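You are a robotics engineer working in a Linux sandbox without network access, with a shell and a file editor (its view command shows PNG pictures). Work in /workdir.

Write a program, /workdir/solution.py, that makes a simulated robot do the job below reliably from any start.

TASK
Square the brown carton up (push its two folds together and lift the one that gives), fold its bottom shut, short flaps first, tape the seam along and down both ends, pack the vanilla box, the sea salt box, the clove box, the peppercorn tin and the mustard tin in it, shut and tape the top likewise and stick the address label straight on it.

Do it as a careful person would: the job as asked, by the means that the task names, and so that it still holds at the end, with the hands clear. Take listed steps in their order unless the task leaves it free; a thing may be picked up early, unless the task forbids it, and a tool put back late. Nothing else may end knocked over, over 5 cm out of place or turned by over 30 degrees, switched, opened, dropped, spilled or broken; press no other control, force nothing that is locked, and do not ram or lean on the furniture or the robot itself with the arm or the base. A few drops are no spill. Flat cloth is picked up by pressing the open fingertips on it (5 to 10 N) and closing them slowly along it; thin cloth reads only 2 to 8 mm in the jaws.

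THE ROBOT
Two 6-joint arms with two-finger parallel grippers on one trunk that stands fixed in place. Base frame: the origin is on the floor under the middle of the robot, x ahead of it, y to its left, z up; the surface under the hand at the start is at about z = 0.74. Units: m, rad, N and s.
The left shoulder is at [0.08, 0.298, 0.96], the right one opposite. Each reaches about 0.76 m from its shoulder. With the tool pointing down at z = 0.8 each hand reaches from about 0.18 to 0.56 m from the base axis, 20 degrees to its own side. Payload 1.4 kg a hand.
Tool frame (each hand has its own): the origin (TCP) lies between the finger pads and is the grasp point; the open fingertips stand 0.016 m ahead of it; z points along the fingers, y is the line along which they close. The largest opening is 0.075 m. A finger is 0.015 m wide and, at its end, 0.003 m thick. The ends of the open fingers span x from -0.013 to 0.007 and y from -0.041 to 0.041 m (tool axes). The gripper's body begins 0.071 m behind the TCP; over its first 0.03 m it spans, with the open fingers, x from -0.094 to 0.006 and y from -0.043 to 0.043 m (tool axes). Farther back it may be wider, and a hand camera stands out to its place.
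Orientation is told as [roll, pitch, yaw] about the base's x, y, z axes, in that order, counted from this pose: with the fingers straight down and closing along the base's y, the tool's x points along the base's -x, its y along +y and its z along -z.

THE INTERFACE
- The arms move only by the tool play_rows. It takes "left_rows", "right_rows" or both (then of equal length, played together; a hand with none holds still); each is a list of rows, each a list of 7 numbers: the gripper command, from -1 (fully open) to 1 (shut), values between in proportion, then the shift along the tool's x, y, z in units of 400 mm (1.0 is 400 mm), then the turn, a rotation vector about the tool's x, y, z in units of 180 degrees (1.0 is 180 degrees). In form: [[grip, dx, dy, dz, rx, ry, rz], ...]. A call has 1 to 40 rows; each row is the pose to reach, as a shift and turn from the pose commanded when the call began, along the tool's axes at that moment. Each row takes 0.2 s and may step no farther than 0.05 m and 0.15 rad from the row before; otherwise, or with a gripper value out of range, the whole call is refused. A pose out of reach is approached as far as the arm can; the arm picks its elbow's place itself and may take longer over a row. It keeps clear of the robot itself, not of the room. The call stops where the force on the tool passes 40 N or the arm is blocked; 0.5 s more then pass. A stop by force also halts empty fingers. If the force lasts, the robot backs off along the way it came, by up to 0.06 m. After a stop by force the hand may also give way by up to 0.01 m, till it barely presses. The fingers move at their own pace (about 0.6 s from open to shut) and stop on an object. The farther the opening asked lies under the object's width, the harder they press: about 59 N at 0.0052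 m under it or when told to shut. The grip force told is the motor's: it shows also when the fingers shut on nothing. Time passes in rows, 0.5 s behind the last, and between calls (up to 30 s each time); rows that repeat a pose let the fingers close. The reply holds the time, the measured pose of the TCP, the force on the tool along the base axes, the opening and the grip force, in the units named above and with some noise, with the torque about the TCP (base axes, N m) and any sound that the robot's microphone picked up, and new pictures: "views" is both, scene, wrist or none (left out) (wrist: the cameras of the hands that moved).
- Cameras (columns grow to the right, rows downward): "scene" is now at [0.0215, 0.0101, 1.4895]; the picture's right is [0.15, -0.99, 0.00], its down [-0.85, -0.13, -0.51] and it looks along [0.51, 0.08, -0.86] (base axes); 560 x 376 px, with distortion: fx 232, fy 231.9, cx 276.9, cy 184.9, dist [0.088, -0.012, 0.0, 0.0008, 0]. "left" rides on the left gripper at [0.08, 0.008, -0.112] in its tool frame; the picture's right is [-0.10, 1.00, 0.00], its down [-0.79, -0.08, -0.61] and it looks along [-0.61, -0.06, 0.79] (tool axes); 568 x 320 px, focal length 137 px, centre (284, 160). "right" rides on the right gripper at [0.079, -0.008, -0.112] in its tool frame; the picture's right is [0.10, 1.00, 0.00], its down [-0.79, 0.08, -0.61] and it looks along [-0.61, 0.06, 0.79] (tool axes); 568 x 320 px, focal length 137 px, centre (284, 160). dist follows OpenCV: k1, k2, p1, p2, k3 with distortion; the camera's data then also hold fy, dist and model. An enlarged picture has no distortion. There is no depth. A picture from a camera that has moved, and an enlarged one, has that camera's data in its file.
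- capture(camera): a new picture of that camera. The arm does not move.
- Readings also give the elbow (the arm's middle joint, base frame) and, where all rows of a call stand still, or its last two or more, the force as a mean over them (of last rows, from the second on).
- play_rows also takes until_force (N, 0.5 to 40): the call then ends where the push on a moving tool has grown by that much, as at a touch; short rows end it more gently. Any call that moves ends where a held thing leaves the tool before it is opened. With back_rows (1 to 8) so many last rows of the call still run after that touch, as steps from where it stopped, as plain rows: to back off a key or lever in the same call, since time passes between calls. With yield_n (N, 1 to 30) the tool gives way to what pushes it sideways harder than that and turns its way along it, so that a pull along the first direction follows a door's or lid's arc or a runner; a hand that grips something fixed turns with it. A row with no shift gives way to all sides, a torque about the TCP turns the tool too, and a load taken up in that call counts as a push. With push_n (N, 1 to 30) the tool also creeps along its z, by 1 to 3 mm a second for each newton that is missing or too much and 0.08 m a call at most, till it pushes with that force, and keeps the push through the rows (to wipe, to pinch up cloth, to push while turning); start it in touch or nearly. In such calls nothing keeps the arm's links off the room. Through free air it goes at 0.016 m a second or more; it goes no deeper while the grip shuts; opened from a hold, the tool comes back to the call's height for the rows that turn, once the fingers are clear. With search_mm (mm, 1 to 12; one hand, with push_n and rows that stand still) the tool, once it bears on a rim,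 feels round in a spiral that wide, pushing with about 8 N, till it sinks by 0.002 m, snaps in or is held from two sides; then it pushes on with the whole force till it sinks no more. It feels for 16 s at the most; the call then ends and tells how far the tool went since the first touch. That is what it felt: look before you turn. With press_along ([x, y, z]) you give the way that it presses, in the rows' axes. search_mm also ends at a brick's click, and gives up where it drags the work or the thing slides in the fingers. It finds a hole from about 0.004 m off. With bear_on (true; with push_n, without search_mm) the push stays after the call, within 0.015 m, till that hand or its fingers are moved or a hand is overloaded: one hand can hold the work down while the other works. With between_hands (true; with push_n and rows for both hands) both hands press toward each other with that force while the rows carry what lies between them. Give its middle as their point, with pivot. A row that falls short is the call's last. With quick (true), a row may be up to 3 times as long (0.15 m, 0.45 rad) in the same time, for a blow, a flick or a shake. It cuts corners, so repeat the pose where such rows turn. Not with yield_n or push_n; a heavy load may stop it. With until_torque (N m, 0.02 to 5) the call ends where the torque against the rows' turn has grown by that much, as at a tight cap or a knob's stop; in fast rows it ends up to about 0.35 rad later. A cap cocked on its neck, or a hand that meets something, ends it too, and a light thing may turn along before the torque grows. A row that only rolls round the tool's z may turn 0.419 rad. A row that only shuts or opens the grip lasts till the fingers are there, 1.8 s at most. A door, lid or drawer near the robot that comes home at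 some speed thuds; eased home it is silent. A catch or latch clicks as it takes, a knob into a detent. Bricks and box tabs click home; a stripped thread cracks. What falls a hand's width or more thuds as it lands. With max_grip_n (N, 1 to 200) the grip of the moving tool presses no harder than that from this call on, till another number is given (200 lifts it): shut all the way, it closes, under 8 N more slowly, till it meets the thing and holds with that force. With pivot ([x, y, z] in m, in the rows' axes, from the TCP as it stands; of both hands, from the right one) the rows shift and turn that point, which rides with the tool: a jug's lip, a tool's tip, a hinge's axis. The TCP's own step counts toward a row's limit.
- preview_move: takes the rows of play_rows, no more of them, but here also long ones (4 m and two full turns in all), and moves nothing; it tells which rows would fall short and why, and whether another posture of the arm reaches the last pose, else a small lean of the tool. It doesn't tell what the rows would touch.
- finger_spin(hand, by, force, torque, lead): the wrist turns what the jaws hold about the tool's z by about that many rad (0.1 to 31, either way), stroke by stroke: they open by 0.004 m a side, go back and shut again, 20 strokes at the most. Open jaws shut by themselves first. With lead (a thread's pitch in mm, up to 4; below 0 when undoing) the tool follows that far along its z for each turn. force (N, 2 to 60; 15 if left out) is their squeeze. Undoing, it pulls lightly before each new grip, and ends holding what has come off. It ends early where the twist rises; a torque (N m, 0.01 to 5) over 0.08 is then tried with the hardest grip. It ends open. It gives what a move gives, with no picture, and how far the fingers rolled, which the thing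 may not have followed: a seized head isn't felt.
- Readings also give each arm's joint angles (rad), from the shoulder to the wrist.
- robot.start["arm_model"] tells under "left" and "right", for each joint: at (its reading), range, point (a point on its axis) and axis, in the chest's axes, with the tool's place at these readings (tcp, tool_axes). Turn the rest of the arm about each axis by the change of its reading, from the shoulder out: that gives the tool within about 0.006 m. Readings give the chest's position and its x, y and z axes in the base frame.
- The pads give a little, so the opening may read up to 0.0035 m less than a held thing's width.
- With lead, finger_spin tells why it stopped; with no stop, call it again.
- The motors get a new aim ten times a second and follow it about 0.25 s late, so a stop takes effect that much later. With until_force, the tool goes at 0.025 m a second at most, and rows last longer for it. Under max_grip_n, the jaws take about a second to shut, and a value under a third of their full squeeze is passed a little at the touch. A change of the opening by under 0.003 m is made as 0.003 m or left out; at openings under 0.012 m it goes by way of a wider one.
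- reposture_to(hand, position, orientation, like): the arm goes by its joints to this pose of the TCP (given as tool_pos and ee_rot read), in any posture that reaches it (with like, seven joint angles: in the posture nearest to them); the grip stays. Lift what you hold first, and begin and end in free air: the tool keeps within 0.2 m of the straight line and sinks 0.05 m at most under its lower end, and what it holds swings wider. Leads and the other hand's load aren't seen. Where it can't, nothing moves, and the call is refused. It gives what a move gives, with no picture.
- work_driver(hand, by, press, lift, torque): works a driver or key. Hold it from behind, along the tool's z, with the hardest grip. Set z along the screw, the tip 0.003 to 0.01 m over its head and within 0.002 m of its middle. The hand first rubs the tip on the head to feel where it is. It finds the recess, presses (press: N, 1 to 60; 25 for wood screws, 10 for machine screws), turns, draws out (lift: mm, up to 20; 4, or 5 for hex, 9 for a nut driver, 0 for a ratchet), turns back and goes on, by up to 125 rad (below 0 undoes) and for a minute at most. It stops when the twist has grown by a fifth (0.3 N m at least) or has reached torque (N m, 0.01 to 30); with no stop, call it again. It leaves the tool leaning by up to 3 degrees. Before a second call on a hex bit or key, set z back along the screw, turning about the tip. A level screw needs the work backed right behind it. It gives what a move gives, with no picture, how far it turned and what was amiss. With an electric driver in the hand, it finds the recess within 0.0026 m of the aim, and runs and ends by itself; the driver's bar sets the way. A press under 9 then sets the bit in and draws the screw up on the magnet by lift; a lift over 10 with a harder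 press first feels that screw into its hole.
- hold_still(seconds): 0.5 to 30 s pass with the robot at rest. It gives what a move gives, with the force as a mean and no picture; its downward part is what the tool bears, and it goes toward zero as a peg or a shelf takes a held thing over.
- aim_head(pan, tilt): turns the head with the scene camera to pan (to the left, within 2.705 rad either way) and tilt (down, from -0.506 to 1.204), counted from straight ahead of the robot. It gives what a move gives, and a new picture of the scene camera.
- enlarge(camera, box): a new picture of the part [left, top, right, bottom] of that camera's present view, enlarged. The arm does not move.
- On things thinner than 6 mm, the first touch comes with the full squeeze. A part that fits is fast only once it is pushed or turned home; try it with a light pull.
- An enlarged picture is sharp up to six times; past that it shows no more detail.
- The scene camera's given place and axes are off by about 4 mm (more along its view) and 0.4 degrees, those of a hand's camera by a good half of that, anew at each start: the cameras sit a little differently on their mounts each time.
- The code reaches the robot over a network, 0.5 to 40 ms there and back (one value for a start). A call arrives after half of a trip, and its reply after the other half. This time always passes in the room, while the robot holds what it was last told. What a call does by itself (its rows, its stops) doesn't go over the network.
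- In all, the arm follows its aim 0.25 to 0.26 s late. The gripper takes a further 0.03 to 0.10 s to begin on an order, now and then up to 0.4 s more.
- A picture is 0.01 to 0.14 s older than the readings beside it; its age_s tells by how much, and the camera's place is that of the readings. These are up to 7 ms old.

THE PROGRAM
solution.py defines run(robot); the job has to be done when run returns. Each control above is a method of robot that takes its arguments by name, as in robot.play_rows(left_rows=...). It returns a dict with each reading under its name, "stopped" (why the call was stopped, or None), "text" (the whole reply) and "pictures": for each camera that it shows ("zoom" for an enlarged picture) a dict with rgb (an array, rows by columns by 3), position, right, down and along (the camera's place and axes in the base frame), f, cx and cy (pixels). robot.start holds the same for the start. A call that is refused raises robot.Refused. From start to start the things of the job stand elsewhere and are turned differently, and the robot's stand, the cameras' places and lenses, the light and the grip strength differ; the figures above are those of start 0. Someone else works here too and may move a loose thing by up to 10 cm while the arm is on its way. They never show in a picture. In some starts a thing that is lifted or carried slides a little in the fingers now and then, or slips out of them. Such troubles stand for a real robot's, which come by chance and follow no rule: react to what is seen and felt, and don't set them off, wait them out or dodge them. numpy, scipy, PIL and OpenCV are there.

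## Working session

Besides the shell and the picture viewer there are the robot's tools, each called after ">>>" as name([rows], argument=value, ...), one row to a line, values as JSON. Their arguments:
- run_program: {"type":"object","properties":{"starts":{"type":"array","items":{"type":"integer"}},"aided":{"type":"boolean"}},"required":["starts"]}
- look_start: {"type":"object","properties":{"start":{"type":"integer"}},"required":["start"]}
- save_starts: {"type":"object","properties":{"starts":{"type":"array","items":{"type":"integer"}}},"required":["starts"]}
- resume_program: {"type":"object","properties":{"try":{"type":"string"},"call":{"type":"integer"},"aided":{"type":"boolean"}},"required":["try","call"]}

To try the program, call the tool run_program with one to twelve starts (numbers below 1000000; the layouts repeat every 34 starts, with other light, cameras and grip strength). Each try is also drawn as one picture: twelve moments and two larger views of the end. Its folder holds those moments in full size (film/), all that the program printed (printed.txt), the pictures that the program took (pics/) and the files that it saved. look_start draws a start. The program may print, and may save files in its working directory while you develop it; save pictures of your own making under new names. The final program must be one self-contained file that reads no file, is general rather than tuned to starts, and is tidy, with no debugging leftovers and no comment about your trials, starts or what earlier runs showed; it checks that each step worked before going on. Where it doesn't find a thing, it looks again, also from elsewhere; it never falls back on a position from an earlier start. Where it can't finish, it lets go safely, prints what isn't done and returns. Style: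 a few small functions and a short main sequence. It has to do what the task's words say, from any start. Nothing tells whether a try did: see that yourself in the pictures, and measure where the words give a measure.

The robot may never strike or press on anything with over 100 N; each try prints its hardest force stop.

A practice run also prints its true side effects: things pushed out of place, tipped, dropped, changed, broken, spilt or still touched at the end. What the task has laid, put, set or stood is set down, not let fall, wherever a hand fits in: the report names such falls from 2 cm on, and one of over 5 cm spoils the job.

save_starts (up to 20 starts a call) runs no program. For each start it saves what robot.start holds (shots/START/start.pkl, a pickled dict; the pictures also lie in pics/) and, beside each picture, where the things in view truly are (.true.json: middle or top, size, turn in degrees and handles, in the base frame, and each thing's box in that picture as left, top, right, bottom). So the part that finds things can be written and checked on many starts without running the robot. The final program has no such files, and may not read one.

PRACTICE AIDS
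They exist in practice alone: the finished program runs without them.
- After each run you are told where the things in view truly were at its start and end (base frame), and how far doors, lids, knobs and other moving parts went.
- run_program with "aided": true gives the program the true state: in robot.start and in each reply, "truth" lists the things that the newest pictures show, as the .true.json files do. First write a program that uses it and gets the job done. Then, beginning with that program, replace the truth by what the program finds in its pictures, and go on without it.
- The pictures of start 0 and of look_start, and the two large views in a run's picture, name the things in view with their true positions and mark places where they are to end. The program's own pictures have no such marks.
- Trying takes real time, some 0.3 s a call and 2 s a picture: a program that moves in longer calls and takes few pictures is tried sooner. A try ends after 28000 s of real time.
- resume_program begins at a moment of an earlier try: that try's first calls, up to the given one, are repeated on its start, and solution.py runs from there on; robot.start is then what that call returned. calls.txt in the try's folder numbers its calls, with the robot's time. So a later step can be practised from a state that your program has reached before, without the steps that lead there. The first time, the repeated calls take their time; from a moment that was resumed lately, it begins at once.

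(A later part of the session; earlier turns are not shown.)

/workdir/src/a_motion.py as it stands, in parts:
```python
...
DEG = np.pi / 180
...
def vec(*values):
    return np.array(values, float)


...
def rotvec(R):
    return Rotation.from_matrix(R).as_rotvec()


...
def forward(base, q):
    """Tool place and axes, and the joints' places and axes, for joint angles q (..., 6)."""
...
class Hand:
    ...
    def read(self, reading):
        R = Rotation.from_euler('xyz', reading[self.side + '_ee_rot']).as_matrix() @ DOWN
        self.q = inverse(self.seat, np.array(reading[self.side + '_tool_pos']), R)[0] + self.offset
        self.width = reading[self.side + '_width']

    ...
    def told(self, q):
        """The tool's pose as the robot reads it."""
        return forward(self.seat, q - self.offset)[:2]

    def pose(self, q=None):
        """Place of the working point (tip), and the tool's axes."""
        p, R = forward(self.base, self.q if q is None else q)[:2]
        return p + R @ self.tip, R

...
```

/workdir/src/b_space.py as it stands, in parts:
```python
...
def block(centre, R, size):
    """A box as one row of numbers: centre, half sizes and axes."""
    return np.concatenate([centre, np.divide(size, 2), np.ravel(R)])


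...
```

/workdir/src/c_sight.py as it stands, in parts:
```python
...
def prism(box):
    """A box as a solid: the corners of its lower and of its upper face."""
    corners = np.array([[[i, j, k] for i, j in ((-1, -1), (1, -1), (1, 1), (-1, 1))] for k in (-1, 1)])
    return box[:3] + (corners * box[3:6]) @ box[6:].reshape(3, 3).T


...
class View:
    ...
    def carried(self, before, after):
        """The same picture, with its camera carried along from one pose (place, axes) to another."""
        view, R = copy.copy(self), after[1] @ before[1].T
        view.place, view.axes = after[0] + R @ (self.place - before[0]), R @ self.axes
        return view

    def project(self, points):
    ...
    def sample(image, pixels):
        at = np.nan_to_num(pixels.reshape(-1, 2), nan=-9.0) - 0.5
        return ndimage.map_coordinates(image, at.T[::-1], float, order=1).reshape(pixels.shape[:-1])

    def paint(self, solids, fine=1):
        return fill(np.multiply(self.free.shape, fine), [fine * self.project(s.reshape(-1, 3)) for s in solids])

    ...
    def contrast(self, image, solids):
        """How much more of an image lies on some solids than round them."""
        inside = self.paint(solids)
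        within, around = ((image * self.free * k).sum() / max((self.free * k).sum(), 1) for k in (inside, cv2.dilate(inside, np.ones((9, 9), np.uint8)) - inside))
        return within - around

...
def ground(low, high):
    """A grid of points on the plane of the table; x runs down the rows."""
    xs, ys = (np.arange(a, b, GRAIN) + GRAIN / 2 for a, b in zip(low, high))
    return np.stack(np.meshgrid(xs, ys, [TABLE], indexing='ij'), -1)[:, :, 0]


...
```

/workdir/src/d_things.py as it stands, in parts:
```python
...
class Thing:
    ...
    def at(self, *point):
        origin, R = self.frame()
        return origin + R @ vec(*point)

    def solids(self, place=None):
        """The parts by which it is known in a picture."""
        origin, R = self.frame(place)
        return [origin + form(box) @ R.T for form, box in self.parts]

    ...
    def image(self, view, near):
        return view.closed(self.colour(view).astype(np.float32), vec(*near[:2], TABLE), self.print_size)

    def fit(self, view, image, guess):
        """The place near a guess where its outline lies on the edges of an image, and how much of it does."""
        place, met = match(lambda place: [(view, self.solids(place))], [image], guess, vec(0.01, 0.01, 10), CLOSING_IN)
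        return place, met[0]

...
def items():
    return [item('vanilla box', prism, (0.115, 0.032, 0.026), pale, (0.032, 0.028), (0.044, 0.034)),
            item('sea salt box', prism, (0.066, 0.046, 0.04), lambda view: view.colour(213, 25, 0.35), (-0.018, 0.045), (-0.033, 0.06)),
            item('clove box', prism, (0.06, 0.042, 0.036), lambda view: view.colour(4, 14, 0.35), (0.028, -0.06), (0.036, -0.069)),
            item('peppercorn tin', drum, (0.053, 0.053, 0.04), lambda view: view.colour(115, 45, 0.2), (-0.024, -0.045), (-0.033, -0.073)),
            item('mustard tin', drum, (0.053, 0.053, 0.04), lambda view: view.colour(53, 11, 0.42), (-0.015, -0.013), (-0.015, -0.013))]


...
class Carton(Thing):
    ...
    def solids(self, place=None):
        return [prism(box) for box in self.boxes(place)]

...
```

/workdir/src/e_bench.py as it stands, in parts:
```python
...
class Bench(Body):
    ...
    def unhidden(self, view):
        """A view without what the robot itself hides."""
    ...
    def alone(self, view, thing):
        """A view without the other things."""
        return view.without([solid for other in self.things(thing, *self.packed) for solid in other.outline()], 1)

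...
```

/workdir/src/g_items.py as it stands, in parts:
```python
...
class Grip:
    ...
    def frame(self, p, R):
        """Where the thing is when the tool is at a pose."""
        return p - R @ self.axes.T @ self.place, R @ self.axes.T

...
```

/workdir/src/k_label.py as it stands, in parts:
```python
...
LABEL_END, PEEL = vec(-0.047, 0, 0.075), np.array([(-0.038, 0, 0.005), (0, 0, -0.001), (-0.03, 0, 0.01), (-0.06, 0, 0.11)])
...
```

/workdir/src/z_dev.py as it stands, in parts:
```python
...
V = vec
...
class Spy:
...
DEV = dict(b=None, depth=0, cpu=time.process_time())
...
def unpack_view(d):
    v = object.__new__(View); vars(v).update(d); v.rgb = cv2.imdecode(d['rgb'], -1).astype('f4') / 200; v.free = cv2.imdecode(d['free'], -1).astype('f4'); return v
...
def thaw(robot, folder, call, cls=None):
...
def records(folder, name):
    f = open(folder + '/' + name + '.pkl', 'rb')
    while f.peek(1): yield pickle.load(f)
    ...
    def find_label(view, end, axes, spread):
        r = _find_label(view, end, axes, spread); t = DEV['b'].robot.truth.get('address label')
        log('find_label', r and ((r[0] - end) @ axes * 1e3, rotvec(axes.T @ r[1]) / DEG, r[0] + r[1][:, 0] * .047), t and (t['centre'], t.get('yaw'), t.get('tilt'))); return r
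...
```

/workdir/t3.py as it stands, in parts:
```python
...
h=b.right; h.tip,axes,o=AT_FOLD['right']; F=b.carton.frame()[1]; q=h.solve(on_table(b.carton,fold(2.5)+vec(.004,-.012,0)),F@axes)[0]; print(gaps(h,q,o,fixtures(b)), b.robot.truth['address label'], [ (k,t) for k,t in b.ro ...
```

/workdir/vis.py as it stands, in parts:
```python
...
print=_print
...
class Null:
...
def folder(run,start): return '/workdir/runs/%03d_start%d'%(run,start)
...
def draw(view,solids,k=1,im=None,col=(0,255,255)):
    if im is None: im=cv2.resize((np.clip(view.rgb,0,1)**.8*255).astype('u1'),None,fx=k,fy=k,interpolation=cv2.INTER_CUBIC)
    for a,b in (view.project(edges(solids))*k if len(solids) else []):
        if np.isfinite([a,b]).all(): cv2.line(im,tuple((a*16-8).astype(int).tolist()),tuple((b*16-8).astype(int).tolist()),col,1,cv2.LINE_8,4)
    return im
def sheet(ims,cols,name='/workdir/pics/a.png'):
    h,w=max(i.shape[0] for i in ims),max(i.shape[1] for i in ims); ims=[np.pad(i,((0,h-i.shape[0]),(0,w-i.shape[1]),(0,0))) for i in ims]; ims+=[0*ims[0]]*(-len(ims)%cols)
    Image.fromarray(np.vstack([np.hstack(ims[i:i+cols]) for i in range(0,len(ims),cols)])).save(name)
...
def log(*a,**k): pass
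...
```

```bash
cd /workdir && cat > q4.py <<'EOF'
from vis import *
ims=[]
for n,kind,pv,st in records(folder(66,94),'views'):
    if kind=='glance' and n in (366,420):
        b=DEV['b']=thaw(Null(),folder(66,94),st); v=unpack_view(pv); t=b.items[4]; v=b.alone(v,t); im=t.image(v,t.place); pl,met=t.fit(v,im,t.place); print(n,met,pl,t.place,v.contrast(im,t.solids(pl)))
        c=v.project(t.at(0,0,.02)).astype(int); sl=np.s_[max(0,3*(c[1]-45)):3*(c[1]+45),3*(c[0]-60):3*(c[0]+60)]
        ims+=[draw(v,t.solids(pl),3)[sl], np.dstack([cv2.resize((im*200*v.free+40*v.free).astype('u1'),None,fx=3,fy=3)]*3)[sl]]
        hsv=cv2.cvtColor(v.rgb,cv2.COLOR_RGB2HSV); print(hsv[c[1]-10:c[1]+10:3,c[0]].round(2))
for n,kind,pv,st in records(folder(66,70),'views'):
    if kind=='glance' and n==505:
        b=DEV['b']=thaw(Null(),folder(66,70),st); v=unpack_view(pv); l=b.label; print(l.place, v.rgb.shape); end,F=l.at(*LABEL_END),l.frame()[1]; e,A=find_label(b.alone(v,l),end,F,(0.01, 0.01, 0.008, 10, 0.01))
        im=draw(v,[prism(block(e+A@(.047*X),A,(.114,.076,.0004)))]); im=draw(v,l.solids(),1,im,(255,0,0)); ims.append(cv2.resize(im,None,fx=720/im.shape[1],fy=720/im.shape[1]))
sheet([np.vstack([np.hstack(ims[:2]),np.hstack(ims[2:4])]),ims[4]],2)
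EOF
python q4.py; grep -h "find_label" runs/066_*/log.txt | grep -v "array(\[.*array(\[.*array(\[.*None" | awk 'NR%3==1' | cut -c1-200; grep -h "find_label" runs/066_*/log.txt | grep "0.815" | cut -c1-200
```

```text
366 0.3682405406159265 [0.625 0.316 0.101] [0.628 0.315 1.067] 0.18608148
[[39.15  0.84  0.7 ]
 [38.04  0.79  0.71]
 [37.5   0.51  0.4 ]
 [40.17  0.64  0.92]
 [41.41  0.8   0.88]
 [41.03  0.76  0.77]
 [41.32  0.76  0.7 ]]
420 0.3531296697541907 [ 0.624  0.316 -2.271] [ 0.627  0.315 -0.082] 0.15195791
[[38.97  0.83  0.7 ]
 [39.17  0.84  0.72]
 [37.83  0.71  0.64]
 [39.23  0.44  0.58]
 [41.14  0.74  0.94]
 [40.82  0.78  0.78]
 [39.79  0.75  0.63]]
[ 0.678 -0.309 14.797] (320, 568, 3)
   #614 1472s find_label (array([-3.451,  2.223, -2.014]), array([-0.   , -0.   , -0.069]), array([ 0.45 , -0.316,  0.813])) ([0.462, -0.317, 0.815], -74.0, 0)
   #505 1232s find_label (array([11.985, -1.609, -5.063]), array([-0.   ,  0.   ,  0.067]), array([ 0.69 , -0.308,  0.81 ])) ([0.683, -0.312, 0.815], -75.0, 0)
  #549 1315s find_label (array([15.6  ,  0.171, -1.028]), array([ 0. ,  0. , -0.3]), array([ 0.514, -0.021,  0.845])) ([0.515, -0.023, 0.845], -100.0, 0)
  #597 1419s find_label (array([14.04 ,  1.791, -0.893]), array([-0.   ,  0.001,  0.932]), array([ 0.507, -0.033,  0.845])) ([0.512, -0.035, 0.845], -99.0, 0)
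  #548 1325s find_label (array([16.778, -2.12 , -1.009]), array([-0.   ,  0.001,  0.119]), array([ 0.468, -0.044,  0.845])) ([0.471, -0.043, 0.845], -100.0, 0)
  #551 1332s find_label (array([13.287, -0.463, -0.949]), array([ 0.   ,  0.001, -0.505]), array([ 0.5  , -0.04 ,  0.845])) ([0.509, -0.036, 0.845], -99.0, 0)
  #557 1349s find_label (array([14.387, -2.76 , -1.089]), array([-0.   ,  0.001,  0.138]), array([ 0.502, -0.034,  0.845])) ([0.514, -0.038, 0.845], -99.0, 0)
  #573 1362s find_label (array([13.014, -2.883, -0.714]), array([ 0.   ,  0.   , -0.512]), array([ 0.499, -0.043,  0.845])) ([0.502, -0.045, 0.845], -100.0, 0)
  #554 1322s find_label (array([ 9.469,  1.021, -0.987]), array([ 0.   ,  0.001, -0.003]), array([ 0.472, -0.031,  0.845])) ([0.48, -0.033, 0.845], -100.0, 0)
  #610 1447s find_label (array([13.909, -0.729, -0.723]), array([ 0.   ,  0.001, -0.976]), array([ 0.473, -0.044,  0.845])) ([0.476, -0.046, 0.845], -100.0, 0)
   #614 1472s find_label (array([-3.451,  2.223, -2.014]), array([-0.   , -0.   , -0.069]), array([ 0.45 , -0.316,  0.813])) ([0.462, -0.317, 0.815], -74.0, 0)
   #505 1232s find_label (array([11.985, -1.609, -5.063]), array([-0.   ,  0.   ,  0.067]), array([ 0.69 , -0.308,  0.81 ])) ([0.683, -0.312, 0.815], -75.0, 0)
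   #529 1274s find_label (array([-3.195, -1.243,  0.023]), array([ 0.   , -0.   ,  0.005]), array([ 0.586, -0.352,  0.815])) ([0.587, -0.355, 0.815], -103.0, 0)
   #576 1376s find_label (array([-3.481, -3.167,  1.007]), array([ 0.   , -0.   ,  0.538]), array([ 0.59 , -0.414,  0.816])) ([0.6, -0.414, 0.815], -77.0, 0)
   #528 1283s find_label (array([-5.648,  0.507,  5.312]), array([ 0. , -0. ,  0.2]), array([ 0.534, -0.306,  0.82 ])) ([0.542, -0.308, 0.815], -83.0, 0)
   #531 1290s find_label (array([ 1.07 ,  0.15 , -6.545]), array([ 0.   ,  0.   , -0.456]), array([ 0.6  , -0.271,  0.808])) ([0.609, -0.268, 0.815], -82.0, 0)
   #537 1307s find_label (array([ 1.794, -3.048, -5.193]), array([-0.   , -0.   , -0.285]), array([ 0.63 , -0.302,  0.81 ])) ([0.645, -0.306, 0.815], -102.0, 0)
   #553 1320s find_label (array([ 2.743, -0.345, -7.022]), array([ 0.   ,  0.   , -0.251]), array([ 0.607, -0.339,  0.808])) ([0.606, -0.342, 0.815], -89.0, 0)
   #533 1279s find_label (array([ 3.919, -2.811, -3.852]), array([ 0.   ,  0.   , -0.237]), array([ 0.497, -0.422,  0.811])) ([0.5, -0.425, 0.815], -90.0, 0)
   #590 1405s find_label (array([ 3.816,  1.438, -4.693]), array([ 0.   ,  0.   , -0.382]), array([ 0.586, -0.208,  0.81 ])) ([0.586, -0.212, 0.815], -98.0, 0)
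```

View /workdir/pics/a.png

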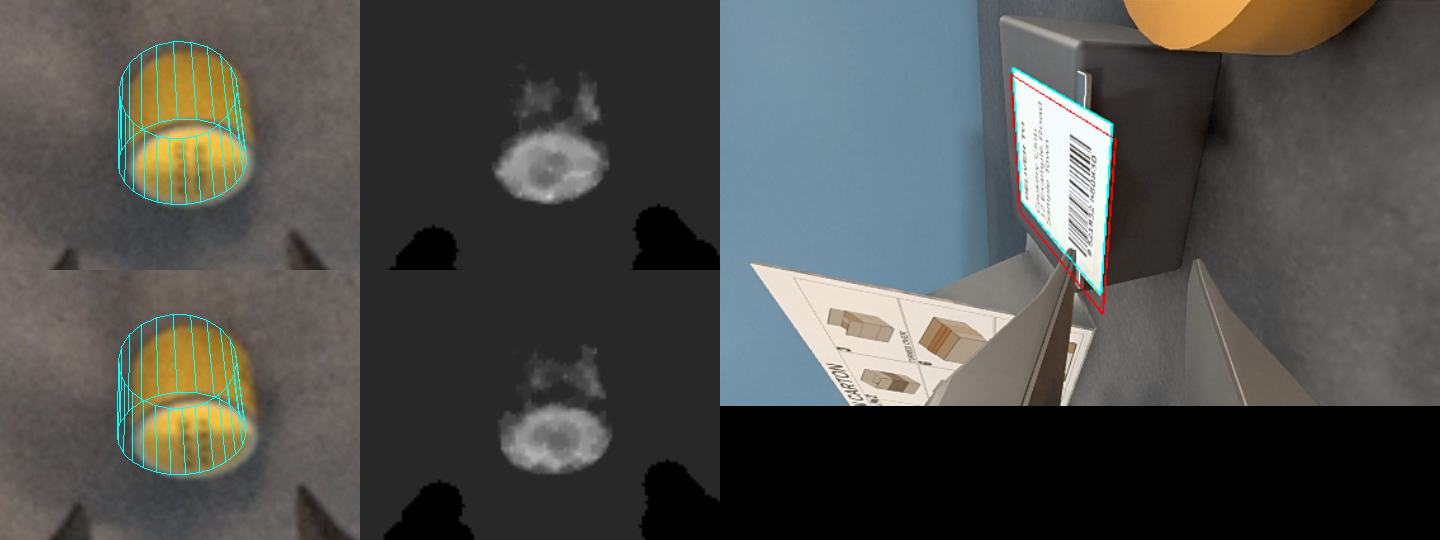

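```bash
cd /workdir && cat src/f_survey.py; for s in 105 75 82 83 84 88 93 95 96; do echo -n "$s "; grep "find_label" runs/066_start$s/log.txt | sed -n 2p | cut -c1-110; done; grep -h "calibrated" runs/066_*/log.txt | cut -c1-250
```

```text
# ---------------------------------------------------------------- getting to know the table and the arms

ARM_ERRORS = np.concatenate([np.full(3, 0.006), np.full(3, 0.4 * DEG), np.full(3, 1.9 * DEG), np.full(3, 0.0023), np.full(3, 0.23 * DEG)])
SCENE_ERRORS = vec(0.003, 0.003, 0.006, 0.4 * DEG, 0.4 * DEG, 0.4 * DEG)


def survey(bench):
    """Find the table and all that is on it."""
    bench.park(bench.right, bench.left, wide=True)
    picture = bench.robot.aim_head(pan=0.0, tilt=1.0)['pictures']['scene']
    bench.cast = colour_cast(View(picture))
    bench.scene = bench.unhidden(View(picture, bench.cast))
    bench.low, bench.high = table_corners(bench.scene)
    place, quality = bench.leaflet.find(bench.scene, vec(0.5, -0.5), vec(0.95, 0.5))
    bench.leaflet.place = place if quality > bench.leaflet.least else None
    bench.carton.place, quality = bench.carton.find(bench.alone(bench.scene, bench.carton), bench.low, bench.high)
    if quality < 0.5:
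        bench.seek([bench.carton], 1)
    face_slots(bench.carton, bench.close_up(bench.carton))
    bench.seek([bench.gun, bench.label], -1)
    bench.seek(bench.items[::-1], 1)


def face_slots(carton, view):
    """Turn the model of the flat carton round if the slots of its upper layer show at the other end."""
    def darkness(y):
        points = np.array([[carton.at(x, y + dy, -0.068) for dy in np.linspace(-0.014, 0.014, 15)] for x in (-0.11, -0.09, -0.07, 0.07, 0.09, 0.11)])
        across = view.sample(view.rgb[..., 0], view.project(points)) + 0.02
        return np.median(1 - across.min(1) / np.minimum(across[:, 0], across[:, -1]))

    if darkness(-0.105) > darkness(-0.045) + 0.1:
        carton.place = vec(*carton.at(0, -WIDTH, 0)[:2], wrap(carton.place[2] + 180))


def viewpoints(bench, hand, chance):
    """Six very different postures in which a hand's camera sees the whole flat carton from near by."""
    corners = np.array([bench.carton.at(x, y, -0.072) for x, y in grid((-0.126, 0.126), (-0.255, 0.105))])
    q = chance.uniform(vec(-0.4, -0.6, *LOW[2:] + 0.1), vec(1.1, 1.2, *HIGH[2:] - 0.1), (40000, 6)) * vec(-hand.sign, 1, 1, 1, 1, 1)
    p, R = forward(hand.base, q)[:2]
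    eye = bench.eyes[hand.side]
    pixels, away = eye.project((corners - p[:, None]) @ R) - eye.middle, p + R @ eye.place - corners.mean(0)
    good = (np.abs(pixels - vec(0, -52)) < vec(260, 93)).all((1, 2)) & (away[:, 2] > 0.17) & (R[:, 2, 2] < -0.4)
    q = q[good][np.argsort(np.linalg.norm(away[good] * vec(1, 1, 0.5), axis=1))[:200]]
    q = q[clearance(hand, q, OPEN, bench.boxes() + [upright(0.6, 0, (1, 2, 0.08), TABLE)]) > 0.045]
    if len(q) < 6:
        raise Failed('the %s hand cannot get a view of the carton' % hand.side)
    chosen = q[:1]
    for _ in range(5):
        chosen = np.vstack([chosen, q[np.linalg.norm(q[:, None] - chosen, axis=-1).min(1).argmax()]])
    return chosen[np.argsort(chosen[:, 5])]


def calibrate(bench, chance):
    """Find how far joints and cameras are off their readings, by making many views of the table agree."""
    halves = bench.views(1)
    shots = [(None, None, view) for view in (next(halves), next(halves), bench.close_up(bench.carton))]
    for hand in bench.hands:
        for q in viewpoints(bench, hand, chance):
            bench.travel(hand, way(q=q), speed=0.3)
            shots.append((hand, hand.q, bench.glance(hand)))
        bench.park(hand, wide=True)

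    def views(numbers):
        for hand, q, view in shots:
            errors = numbers[6:21] if hand is bench.left else numbers[21:36]
            yield view.moved(numbers[:6]) if hand is None else view.carried(hand.told(q), forward(hand.seat + errors[:3], q + errors[3:9])[:2]).moved(errors[9:])

    def model(numbers):
        solids = [thing.solids(place) for thing, place in zip(used, numbers[36:].reshape(-1, 3))]
        return [(view, parts) for view in views(numbers) for parts in solids]

    things = bench.things(bench.leaflet)
    numbers = guess = np.concatenate([np.zeros(36)] + [thing.place for thing in things])
    spread = np.concatenate([SCENE_ERRORS, ARM_ERRORS, ARM_ERRORS] + [(0.02, 0.02, 5)] * len(things))
    for used, reaches in ((things[:1], (0.04, 0.025, 0.016, 0.01)), (things, (0.012, 0.008, 0.006, 0.004, 0.004))):
        images = [warmth(view) if thing is bench.carton else thing.image(view, thing.place) for _, _, view in shots for thing in used]
        numbers, met = match(model, images, guess, spread, reaches, numbers)
        numbers[39:].reshape(-1, 3)[:, :2] += (numbers - guess)[36:38] * (len(used) == 1)
    if np.median(met[3 * len(things)::len(things)].reshape(2, -1), 1).min() < 0.5:
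        raise Failed('the views of the carton do not agree')
    bench.errors['scene'] = numbers[:6]
    for hand, errors in zip(bench.hands, numbers[6:36].reshape(2, -1)):
        hand.correct(errors[:3], errors[3:9])
        bench.errors[hand.side] = errors[9:]
    for thing, place in zip(things, numbers[36:].reshape(-1, 3)):
        thing.place = place
105   #621 1485s find_label (array([1.223, 0.307, 1.29 ]), array([-0.245, 12.402,  2.256]), array([ 0.467, -0.01 ,
75   #536 1286s find_label (array([-4.088,  0.09 , -0.95 ]), array([-0.034, 11.438,  0.34 ]), array([ 0.469, -0.0
82   #584 1389s find_label (array([0.74 , 1.709, 1.853]), array([-0.77 , 13.021,  6.74 ]), array([ 0.466, -0.022,
83   #535 1295s find_label (array([-1.781, -0.132, -0.184]), array([ 0.044, 12.098, -0.412]), array([ 0.424, -0.0
84   #538 1302s find_label (array([-3.891, -4.744,  0.993]), array([-0.067, 12.035,  0.636]), array([ 0.455, -0.0
88   #544 1319s find_label (array([-1.334,  4.603,  1.537]), array([-0.211, 12.109,  1.99 ]), array([ 0.461, -0.0
93   #560 1333s find_label (array([-5.302, -0.928,  0.482]), array([-0.093, 11.904,  0.893]), array([ 0.454, -0.0
95   #541 1293s find_label (array([-1.215, -0.203,  0.582]), array([-0.101, 12.03 ,  0.962]), array([ 0.435, -0.0
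96   #597 1417s find_label (array([-4.751, -2.511,  0.522]), array([ 0.537, 12.085, -5.072]), array([ 0.424, -0.0
 #37 74s calibrated cart [ 0.361 -0.005 13.39 ] tape(-9,2,0) addr(-8,-0,0) vani(-7,-3,0) sea (-5,-1,-0) clov(-6,-2,-1) pepp(-7,-1,0) must(-5,-4,0) [ 0.2  0.2 -0.   4.  -0.9 -2.5] [-0.   0.4  1.  -0.3  0.5 -1.4]
 #40 81s calibrated cart [0.458 0.047 4.351] tape(-3,6,-0) addr(-5,3,-0) vani(-1,0,-1) sea (-0,0,-1) clov(-1,0,-1) pepp(-2,0,0) must(1,3,0) [ 0.2  1.3 -0.5 -0.9  0.9  0.4] [ 0.1  0.5 -0.4 -3.4 -0.3  5. ]
 #37 75s calibrated cart [ 0.393 -0.085 73.56 ] tape(6,3,-0) addr(2,3,0) vani(-3,1,0) sea (-1,0,1) clov(-3,-2,-0) pepp(-1,-2,0) must(-2,-2,0) [ 0.2  0.4 -0.1  0.5  0.5  1.8] [ 0.  -0.   0.6  2.5  0.3  0.8]
 #37 75s calibrated cart [ 0.441  0.124 -5.639] tape(2,5,1) addr(2,2,-0) vani(2,-0,0) sea (1,0,0) clov(2,1,0) pepp(2,1,0) must(3,0,0) [-0.2  0.3  0.2 -1.  -0.5 -1.9] [ 0.3  0.  -0.3 -0.1  0.9 -1.3]
 #36 74s calibrated cart(62,41,-37) tape(-6,6,0) addr(-7,3,0) vani(-6,1,0) sea (-6,3,0) clov(-4,1,0) pepp(-8,2,0) must(-6,2,0) [-0.   0.2 -0.4  1.1 -0.6  1.7] [-0.4 -0.2 -0.   0.9 -0.9  3.4]
 #37 74s calibrated cart [ 0.417 -0.004  5.745] tape(-3,4,1) addr(-3,2,0) vani(-3,-2,-0) sea (-4,-1,1) clov(-4,-2,-1) pepp(-5,-2,0) must(-4,-3,0) [-0.   0.3 -0.3  2.6 -1.3 -0.2] [ 0.4 -0.4  1.7 -5.2  1.4 -0.8]
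 #37 72s calibrated cart [  0.383   0.018 -15.142] tape(-8,-3,2) addr(-11,-3,0) vani(-8,-4,-0) sea (-9,-4,-0) clov(-9,-5,1) pepp(-10,-6,0) must(-9,-5,0) [-0.3 -0.1  0.1  3.7  0.   2.8] [-0.1  0.5  0.2  2.2  0.3 -1.7]
 #37 76s calibrated cart [ 0.404  0.107 16.389] tape(-13,10,1) addr(-16,8,0) vani(-11,4,0) sea (-11,5,-0) clov(-11,5,-1) pepp(-13,3,0) must(-10,5,0) [ 0.1  0.1  0.4  4.4 -0.6  0.3] [-0.   0.2  0.1  3.4  0.4 -0.6]
 #39 74s calibrated cart [  0.44   -0.03  -24.932] tape(-1,6,2) addr(-2,3,-0) vani(-3,2,-0) sea (-1,2,-0) clov(-2,2,0) pepp(-3,-1,0) must(-4,1,0) [-0.4  0.1 -0.7 -0.2 -2.5  3.9] [-0.1 -0.3  0.1  1.4 -0.4  1.5]
 #37 77s calibrated cart [ 0.416 -0.021  5.09 ] tape(-2,4,0) addr(-4,3,1) vani(-6,1,0) sea (-5,1,0) clov(-7,-0,-0) pepp(-6,-1,0) must(-7,-2,0) [-0.   0.1 -1.   0.3 -0.5 -0.3] [-0.4 -0.1 -0.5  3.8 -2.1 -1.7]
 #38 70s calibrated cart(-7,2,1) tape(-5,7,1) addr(-7,6,1) vani(-10,2,-0) sea (-8,1,0) clov(-9,3,-1) pepp(-10,2,0) must(-10,2,0) [-0.3  0.1 -0.3  1.8 -1.9 -2.1] [ 0.  -0.5  0.5  0.8 -1.1 -1. ]
 #39 78s calibrated cart [  0.482   0.097 -31.465] tape(-3,6,1) addr(-4,3,-0) vani(-7,1,-0) sea (-4,2,-0) clov(-4,2,0) pepp(-5,2,0) must(-4,2,0) [-0.4  0.2 -0.1  0.3 -0.7  3.6] [-0.   0.7 -1.  -2.1 -0.1  1.4]
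```

```bash
cd /workdir && cat > q4.py <<'EOF'
from vis import *
for s,N in ((70,505),(88,537),(93,553)):
  for n,kind,pv,st in records(folder(66,s),'views'):
    if kind=='glance' and n==N:
        b=DEV['b']=thaw(Null(),folder(66,s),st); v=b.alone(unpack_view(pv),b.label); l=b.label; end,F=l.at(*LABEL_END),l.frame()[1]; h=b.right
        print(s,'err',b.errors['right'][:3]*1e3,b.errors['right'][3:]/DEG,'f',v.focal,'cam',(v.place-end)@F,'tool z',h.pose()[1][:,2]@F,'q',h.q)
        for sp in ((0.01, 0.01, 0.008, 10, 0.01),(.03,.03,.03,10,.01),(.03,.03,.03,10,5),(.01,.01,.003,10,.01)):
            e,A=_find_label(v,end,F,sp) if 0 else find_label(v,end,F,sp); print('  ',sp,(e-end)@F*1e3,rotvec(F.T@A)/DEG)
        if s==70:
            e,A=find_label(v,end,F,(0.01, 0.01, 0.008, 10, 0.01)); im=draw(v,[prism(block(e+A@(.047*X),A,(.114,.076,.0004)))],2)
            p,R=forward(h.base,h.q)[:2]
            for sg in (1,-1):
                for x in (-.013,.007): cv2.circle(im,(2*v.project(p+R@V(x,sg*h.width/2,.016))).astype(int).tolist(),3,(255,0,0),1)
            sheet([im],1)
EOF
python q4.py; grep "^#50[6-8] " runs/066_start70/replies.txt | grep -o "^#5..\|right_tool_pos[^|]*\|right_wrist_force[^|]*\|right_width[^|]*\|right_torque[^|]*\|heard[^|]*" | tr '\n' ' '
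```

```text
70 err [-2.248 -0.593  4.227] [-0.194  0.066  0.206] f [331.9 331.9] cam [-0.141 -0.079  0.075] tool z [ 0.866 -0.003 -0.5  ] q [-0.067  0.706  2.124 -0.712 -0.278 -1.74 ]
   (0.01, 0.01, 0.008, 10, 0.01) [11.978 -1.609 -5.061] [-0.     0.     0.067]
   (0.03, 0.03, 0.03, 10, 0.01) [12.267 -1.641 -5.185] [-0.     0.     0.156]
   (0.03, 0.03, 0.03, 10, 5) [ 9.129 -2.629 -3.412] [-0.002  0.572  0.415]
   (0.01, 0.01, 0.003, 10, 0.01) [11.03  -1.907 -4.589] [-0.     0.     0.083]
88 err [3.627 1.834 1.252] [ 0.328 -0.264 -0.315] f [330.4 330.4] cam [-0.148 -0.081  0.07 ] tool z [ 0.866 -0.002 -0.5  ] q [ 0.246  0.598  2.314 -0.771  0.391 -1.34 ]
   (0.01, 0.01, 0.008, 10, 0.01) [ 1.787 -3.035 -5.19 ] [-0.    -0.    -0.295]
   (0.03, 0.03, 0.03, 10, 0.01) [ 1.894 -3.037 -5.238] [-0.    -0.    -0.269]
   (0.03, 0.03, 0.03, 10, 5) [ 4.273 -2.374 -6.532] [-0.002 -0.424 -0.414]
   (0.01, 0.01, 0.003, 10, 0.01) [ 1.015 -3.29  -4.832] [ 0.     0.    -0.247]
93 err [0.52  3.181 1.095] [-0.232 -0.037 -0.018] f [334.7 334.7] cam [-0.148 -0.082  0.073] tool z [ 0.865 -0.003 -0.502] q [-0.012  0.505  2.557 -0.965 -0.017 -1.584]
   (0.01, 0.01, 0.008, 10, 0.01) [ 2.752 -0.284 -7.027] [ 0.    0.   -0.29]
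   (0.03, 0.03, 0.03, 10, 0.01) [ 2.877 -0.274 -7.084] [ 0.    0.   -0.26]
   (0.03, 0.03, 0.03, 10, 5) [ 1.663 -0.738 -6.393] [ 0.     0.206 -0.116]
   (0.01, 0.01, 0.003, 10, 0.01) [ 1.855 -0.529 -6.587] [ 0.     0.    -0.306]
#506 right_tool_pos: [0.638, -0.3212, 0.8071]  right_wrist_force: [-1.8, -0.1, 1.6]  right_torque: [0.01, -0.07, 0.08]  right_width: 0.0398  #507 right_tool_pos: [0.6397, -0.3218, 0.8061]  right_wrist_force: [-2.3, -0.1, 2.2]  right_torque: [-0.02, -0.06, 0.01]  right_width: 0.0398  #508 right_tool_pos: [0.6441, -0.3229, 0.8221]  right_wrist_force: [-4.8, 2.5, 1.0]  right_torque: [-0.06, -0.16, -0.25]  right_width: 0.0003  
```

View /workdir/pics/a.png

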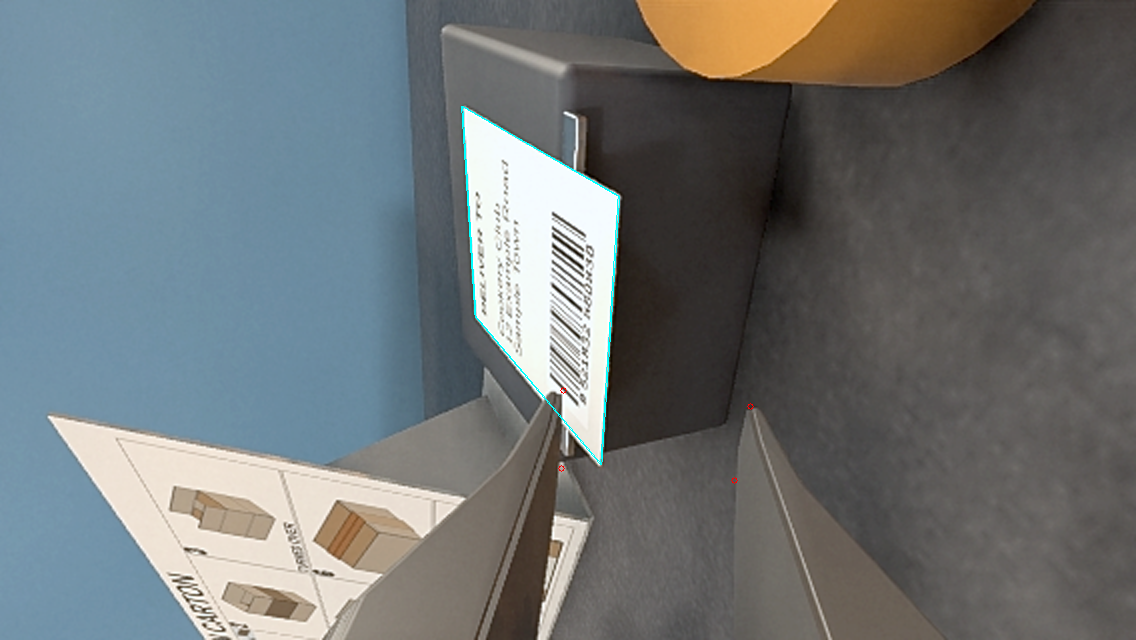

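```bash
cd /workdir && cat > q5.py <<'EOF'
from vis import *
def cast(view):
    pixels = view.project(ground(vec(0.35, -0.6), vec(0.9, 0.6))[::3, ::3]).reshape(-1, 2)
    colours = np.stack([view.sample(view.rgb[..., k], pixels) for k in range(3)], -1)[view.sample(view.free, pixels) > 0.99] + 0.01
    colours = colours[colours.max(1) <= np.median(colours.max(1))]
    return np.median(colours / colours.mean(1, keepdims=True), 0)
def hue(v,t):
    m=(v.paint(t.solids())*v.free)>0; hsv=cv2.cvtColor(v.rgb,cv2.COLOR_RGB2HSV)[m]; hsv=hsv[hsv[:,1]>.4]; return np.percentile(hsv[:,0],[20,50,80]).round() if len(hsv) else None
for f in sorted(glob.glob('runs/066_*')+glob.glob('runs/064_*')):
    V_=[(n,k,pv,st) for n,k,pv,st in records(f,'views') if k=='glance']; C=[cast(unpack_view(x[2])) for x in V_[:14]]
    first=[i for i,x in enumerate(V_) if x[0]<42][-12:]; C=[cast(unpack_view(V_[i][2])) for i in first]; L,R=np.median(C[:6],0),np.median(C[6:],0)
    out=''
    ns=[int(l.split()[0][1:]) for l in open(f+'/log.txt') if 'sight' in l and 'must' in l]
    for n,k,pv,st in V_:
        if ns and n==ns[-1]:
            b=DEV['b']=thaw(Null(),f,st); v=unpack_view(pv); t=b.items[4]; out='%s'%hue(v,t); m0=t.fit(v,t.image(v,t.place),t.place)[1]; v.rgb=(v.rgb/L).astype('f4'); out+=' -> %s met %.2f %.2f'%(hue(v,t),m0,t.fit(v,t.image(v,t.place),t.place)[1])
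    print(f[5:],b.cast.round(2),'L',L.round(2),np.std(C[:6],0).max().round(2),'R',R.round(2),out)
EOF
python q5.py
```

```text
064_start100 [1.05 1.   0.95] L [1.04 1.01 0.95] 0.02 R [1.01 1.01 0.99] [45. 47. 48.] -> [47. 49. 50.] met 0.82 0.72
064_start74 [1.01 1.   0.99] L [1.   1.01 1.  ] 0.02 R [1. 1. 1.] [45. 48. 49.] -> [44. 47. 48.] met 0.62 0.60
064_start76 [1.01 1.02 0.97] L [1.03 0.99 0.97] 0.03 R [1.   0.99 1.  ] [41. 43. 45.] -> [43. 46. 48.] met 0.52 0.71
064_start79 [1.05 0.98 0.96] L [0.99 1.   1.01] 0.03 R [1.   1.   1.01] [44. 48. 49.] -> [44. 48. 48.] met 0.70 0.70
064_start80 [1.07 1.   0.93] L [0.94 1.01 1.05] 0.02 R [0.97 1.01 1.03] [46. 50. 51.] -> [42. 45. 47.] met 0.87 0.86
064_start82 [1.05 0.99 0.96] L [1.08 0.99 0.93] 0.02 R [1.02 1.   0.98] [41. 43. 45.] -> [47. 48. 50.] met 0.41 0.45
064_start83 [1.05 0.99 0.96] L [1.04 0.99 0.97] 0.02 R [1.05 1.   0.95] 
064_start84 [1.05 0.99 0.96] L [0.96 1.01 1.02] 0.03 R [1. 1. 1.] 
064_start85 [1.02 0.98 1.  ] L [0.98 1.   1.02] 0.01 R [0.98 1.01 1.01] [41. 47. 49.] -> [40. 46. 47.] met 0.42 0.41
064_start88 [1.02 1.   0.98] L [1.01 1.   0.99] 0.01 R [1.   0.99 1.01] [42. 46. 47.] -> [42. 47. 48.] met 0.71 0.82
064_start94 [0.98 1.01 1.  ] L [1.08 0.98 0.94] 0.02 R [1.02 1.   0.98] [38. 39. 41.] -> [43. 45. 47.] met 0.44 0.51
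064_start95 [1.05 1.   0.95] L [0.99 0.99 1.02] 0.01 R [0.99 1.   1.01] [44. 48. 49.] -> [44. 48. 48.] met 0.80 0.80
066_start105 [1.02 1.   0.98] L [1.02 1.   0.98] 0.02 R [1.03 1.   0.97] [42. 46. 48.] -> [43. 47. 49.] met 0.81 0.84
066_start70 [1.05 1.01 0.95] L [1. 1. 1.] 0.01 R [1.01 1.   0.99] [43. 46. 48.] -> [43. 46. 48.] met 0.63 0.69
066_start75 [0.96 1.01 1.03] L [0.99 0.99 1.01] 0.02 R [0.99 1.   1.01] [40. 45. 46.] -> [41. 45. 47.] met 0.38 0.44
066_start78 [0.96 1.01 1.03] L [1.02 1.   0.98] 0.02 R [0.99 1.   1.02] 
066_start82 [1.05 0.99 0.96] L [1.08 0.99 0.93] 0.02 R [1.02 1.   0.98] [39. 42. 44.] -> [44. 47. 49.] met 0.57 0.96
066_start83 [0.96 1.   1.03] L [1.04 0.99 0.97] 0.02 R [1.06 1.   0.95] [43. 47. 49.] -> [46. 49. 52.] met 0.47 0.82
066_start84 [1.01 0.99 1.01] L [0.97 1.01 1.02] 0.03 R [1. 1. 1.] [47. 51. 52.] -> [44. 49. 49.] met 0.92 0.80
066_start88 [1.02 1.   0.98] L [1.01 1.   0.99] 0.01 R [1.   0.99 1.01] [42. 46. 48.] -> [43. 47. 49.] met 0.78 0.84
066_start93 [1.03 0.99 0.98] L [0.97 1.01 1.03] 0.02 R [0.93 1.01 1.06] [47. 49. 50.] -> [44. 47. 47.] met 0.81 0.80
066_start94 [0.98 1.01 1.  ] L [1.08 0.98 0.94] 0.02 R [1.02 1.   0.98] [37. 39. 41.] -> [43. 44. 47.] met 0.35 0.57
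066_start95 [1.05 1.   0.95] L [0.99 1.   1.02] 0.01 R [0.99 1.   1.01] [44. 48. 49.] -> [44. 48. 49.] met 0.57 0.59
066_start96 [0.95 1.   1.05] L [1.04 1.   0.97] 0.01 R [0.98 1.01 1.01] [42. 50. 51.] -> [45. 53. 54.] met 0.74 0.89
```

```bash
cd /workdir && cat > q6.py <<'EOF'
from vis import *
exec(open('q5.py').read().split('def hue')[0])
for f in sorted(glob.glob('runs/066_*')):
    V_=[(n,k,pv,st) for n,k,pv,st in records(f,'views') if k=='glance' and n<42][-12:]; C=[cast(unpack_view(x[2])) for x in V_]
    c=thaw(Null(),f,V_[0][3]).cast; b=thaw(Null(),f,0); out=[]
    for h,ref in zip(b.hands,(C[:6],C[6:])):
        v=b.unhidden(b.eyes[h.side].carried((np.zeros(3),np.eye(3)),h.told(h.q))); out+=[(cast(v)/c/np.median(ref,0)).round(2)]
    print(f[5:],*out)
EOF
python q6.py
```

```text
066_start105 [1.01 1.   0.99] [1. 1. 1.]
066_start70 [0.98 1.   1.02] [0.99 1.   1.01]
066_start75 [1. 1. 1.] [1. 1. 1.]
066_start78 [1.02 1.   0.98] [1.03 1.   0.97]
066_start82 [1.   1.   0.99] [0.97 1.   1.03]
066_start83 [0.99 1.   1.  ] [1.01 1.   1.  ]
066_start84 [0.98 1.   1.02] [1.   1.   0.99]
066_start88 [1.01 1.   0.99] [1.01 1.   0.99]
066_start93 [0.99 1.   1.01] [0.98 1.   1.02]
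066_start94 [1.01 1.   0.99] [1. 1. 1.]
066_start95 [0.98 1.   1.01] [0.97 1.01 1.03]
066_start96 [1.01 1.   1.  ] [1.03 1.   0.98]
```

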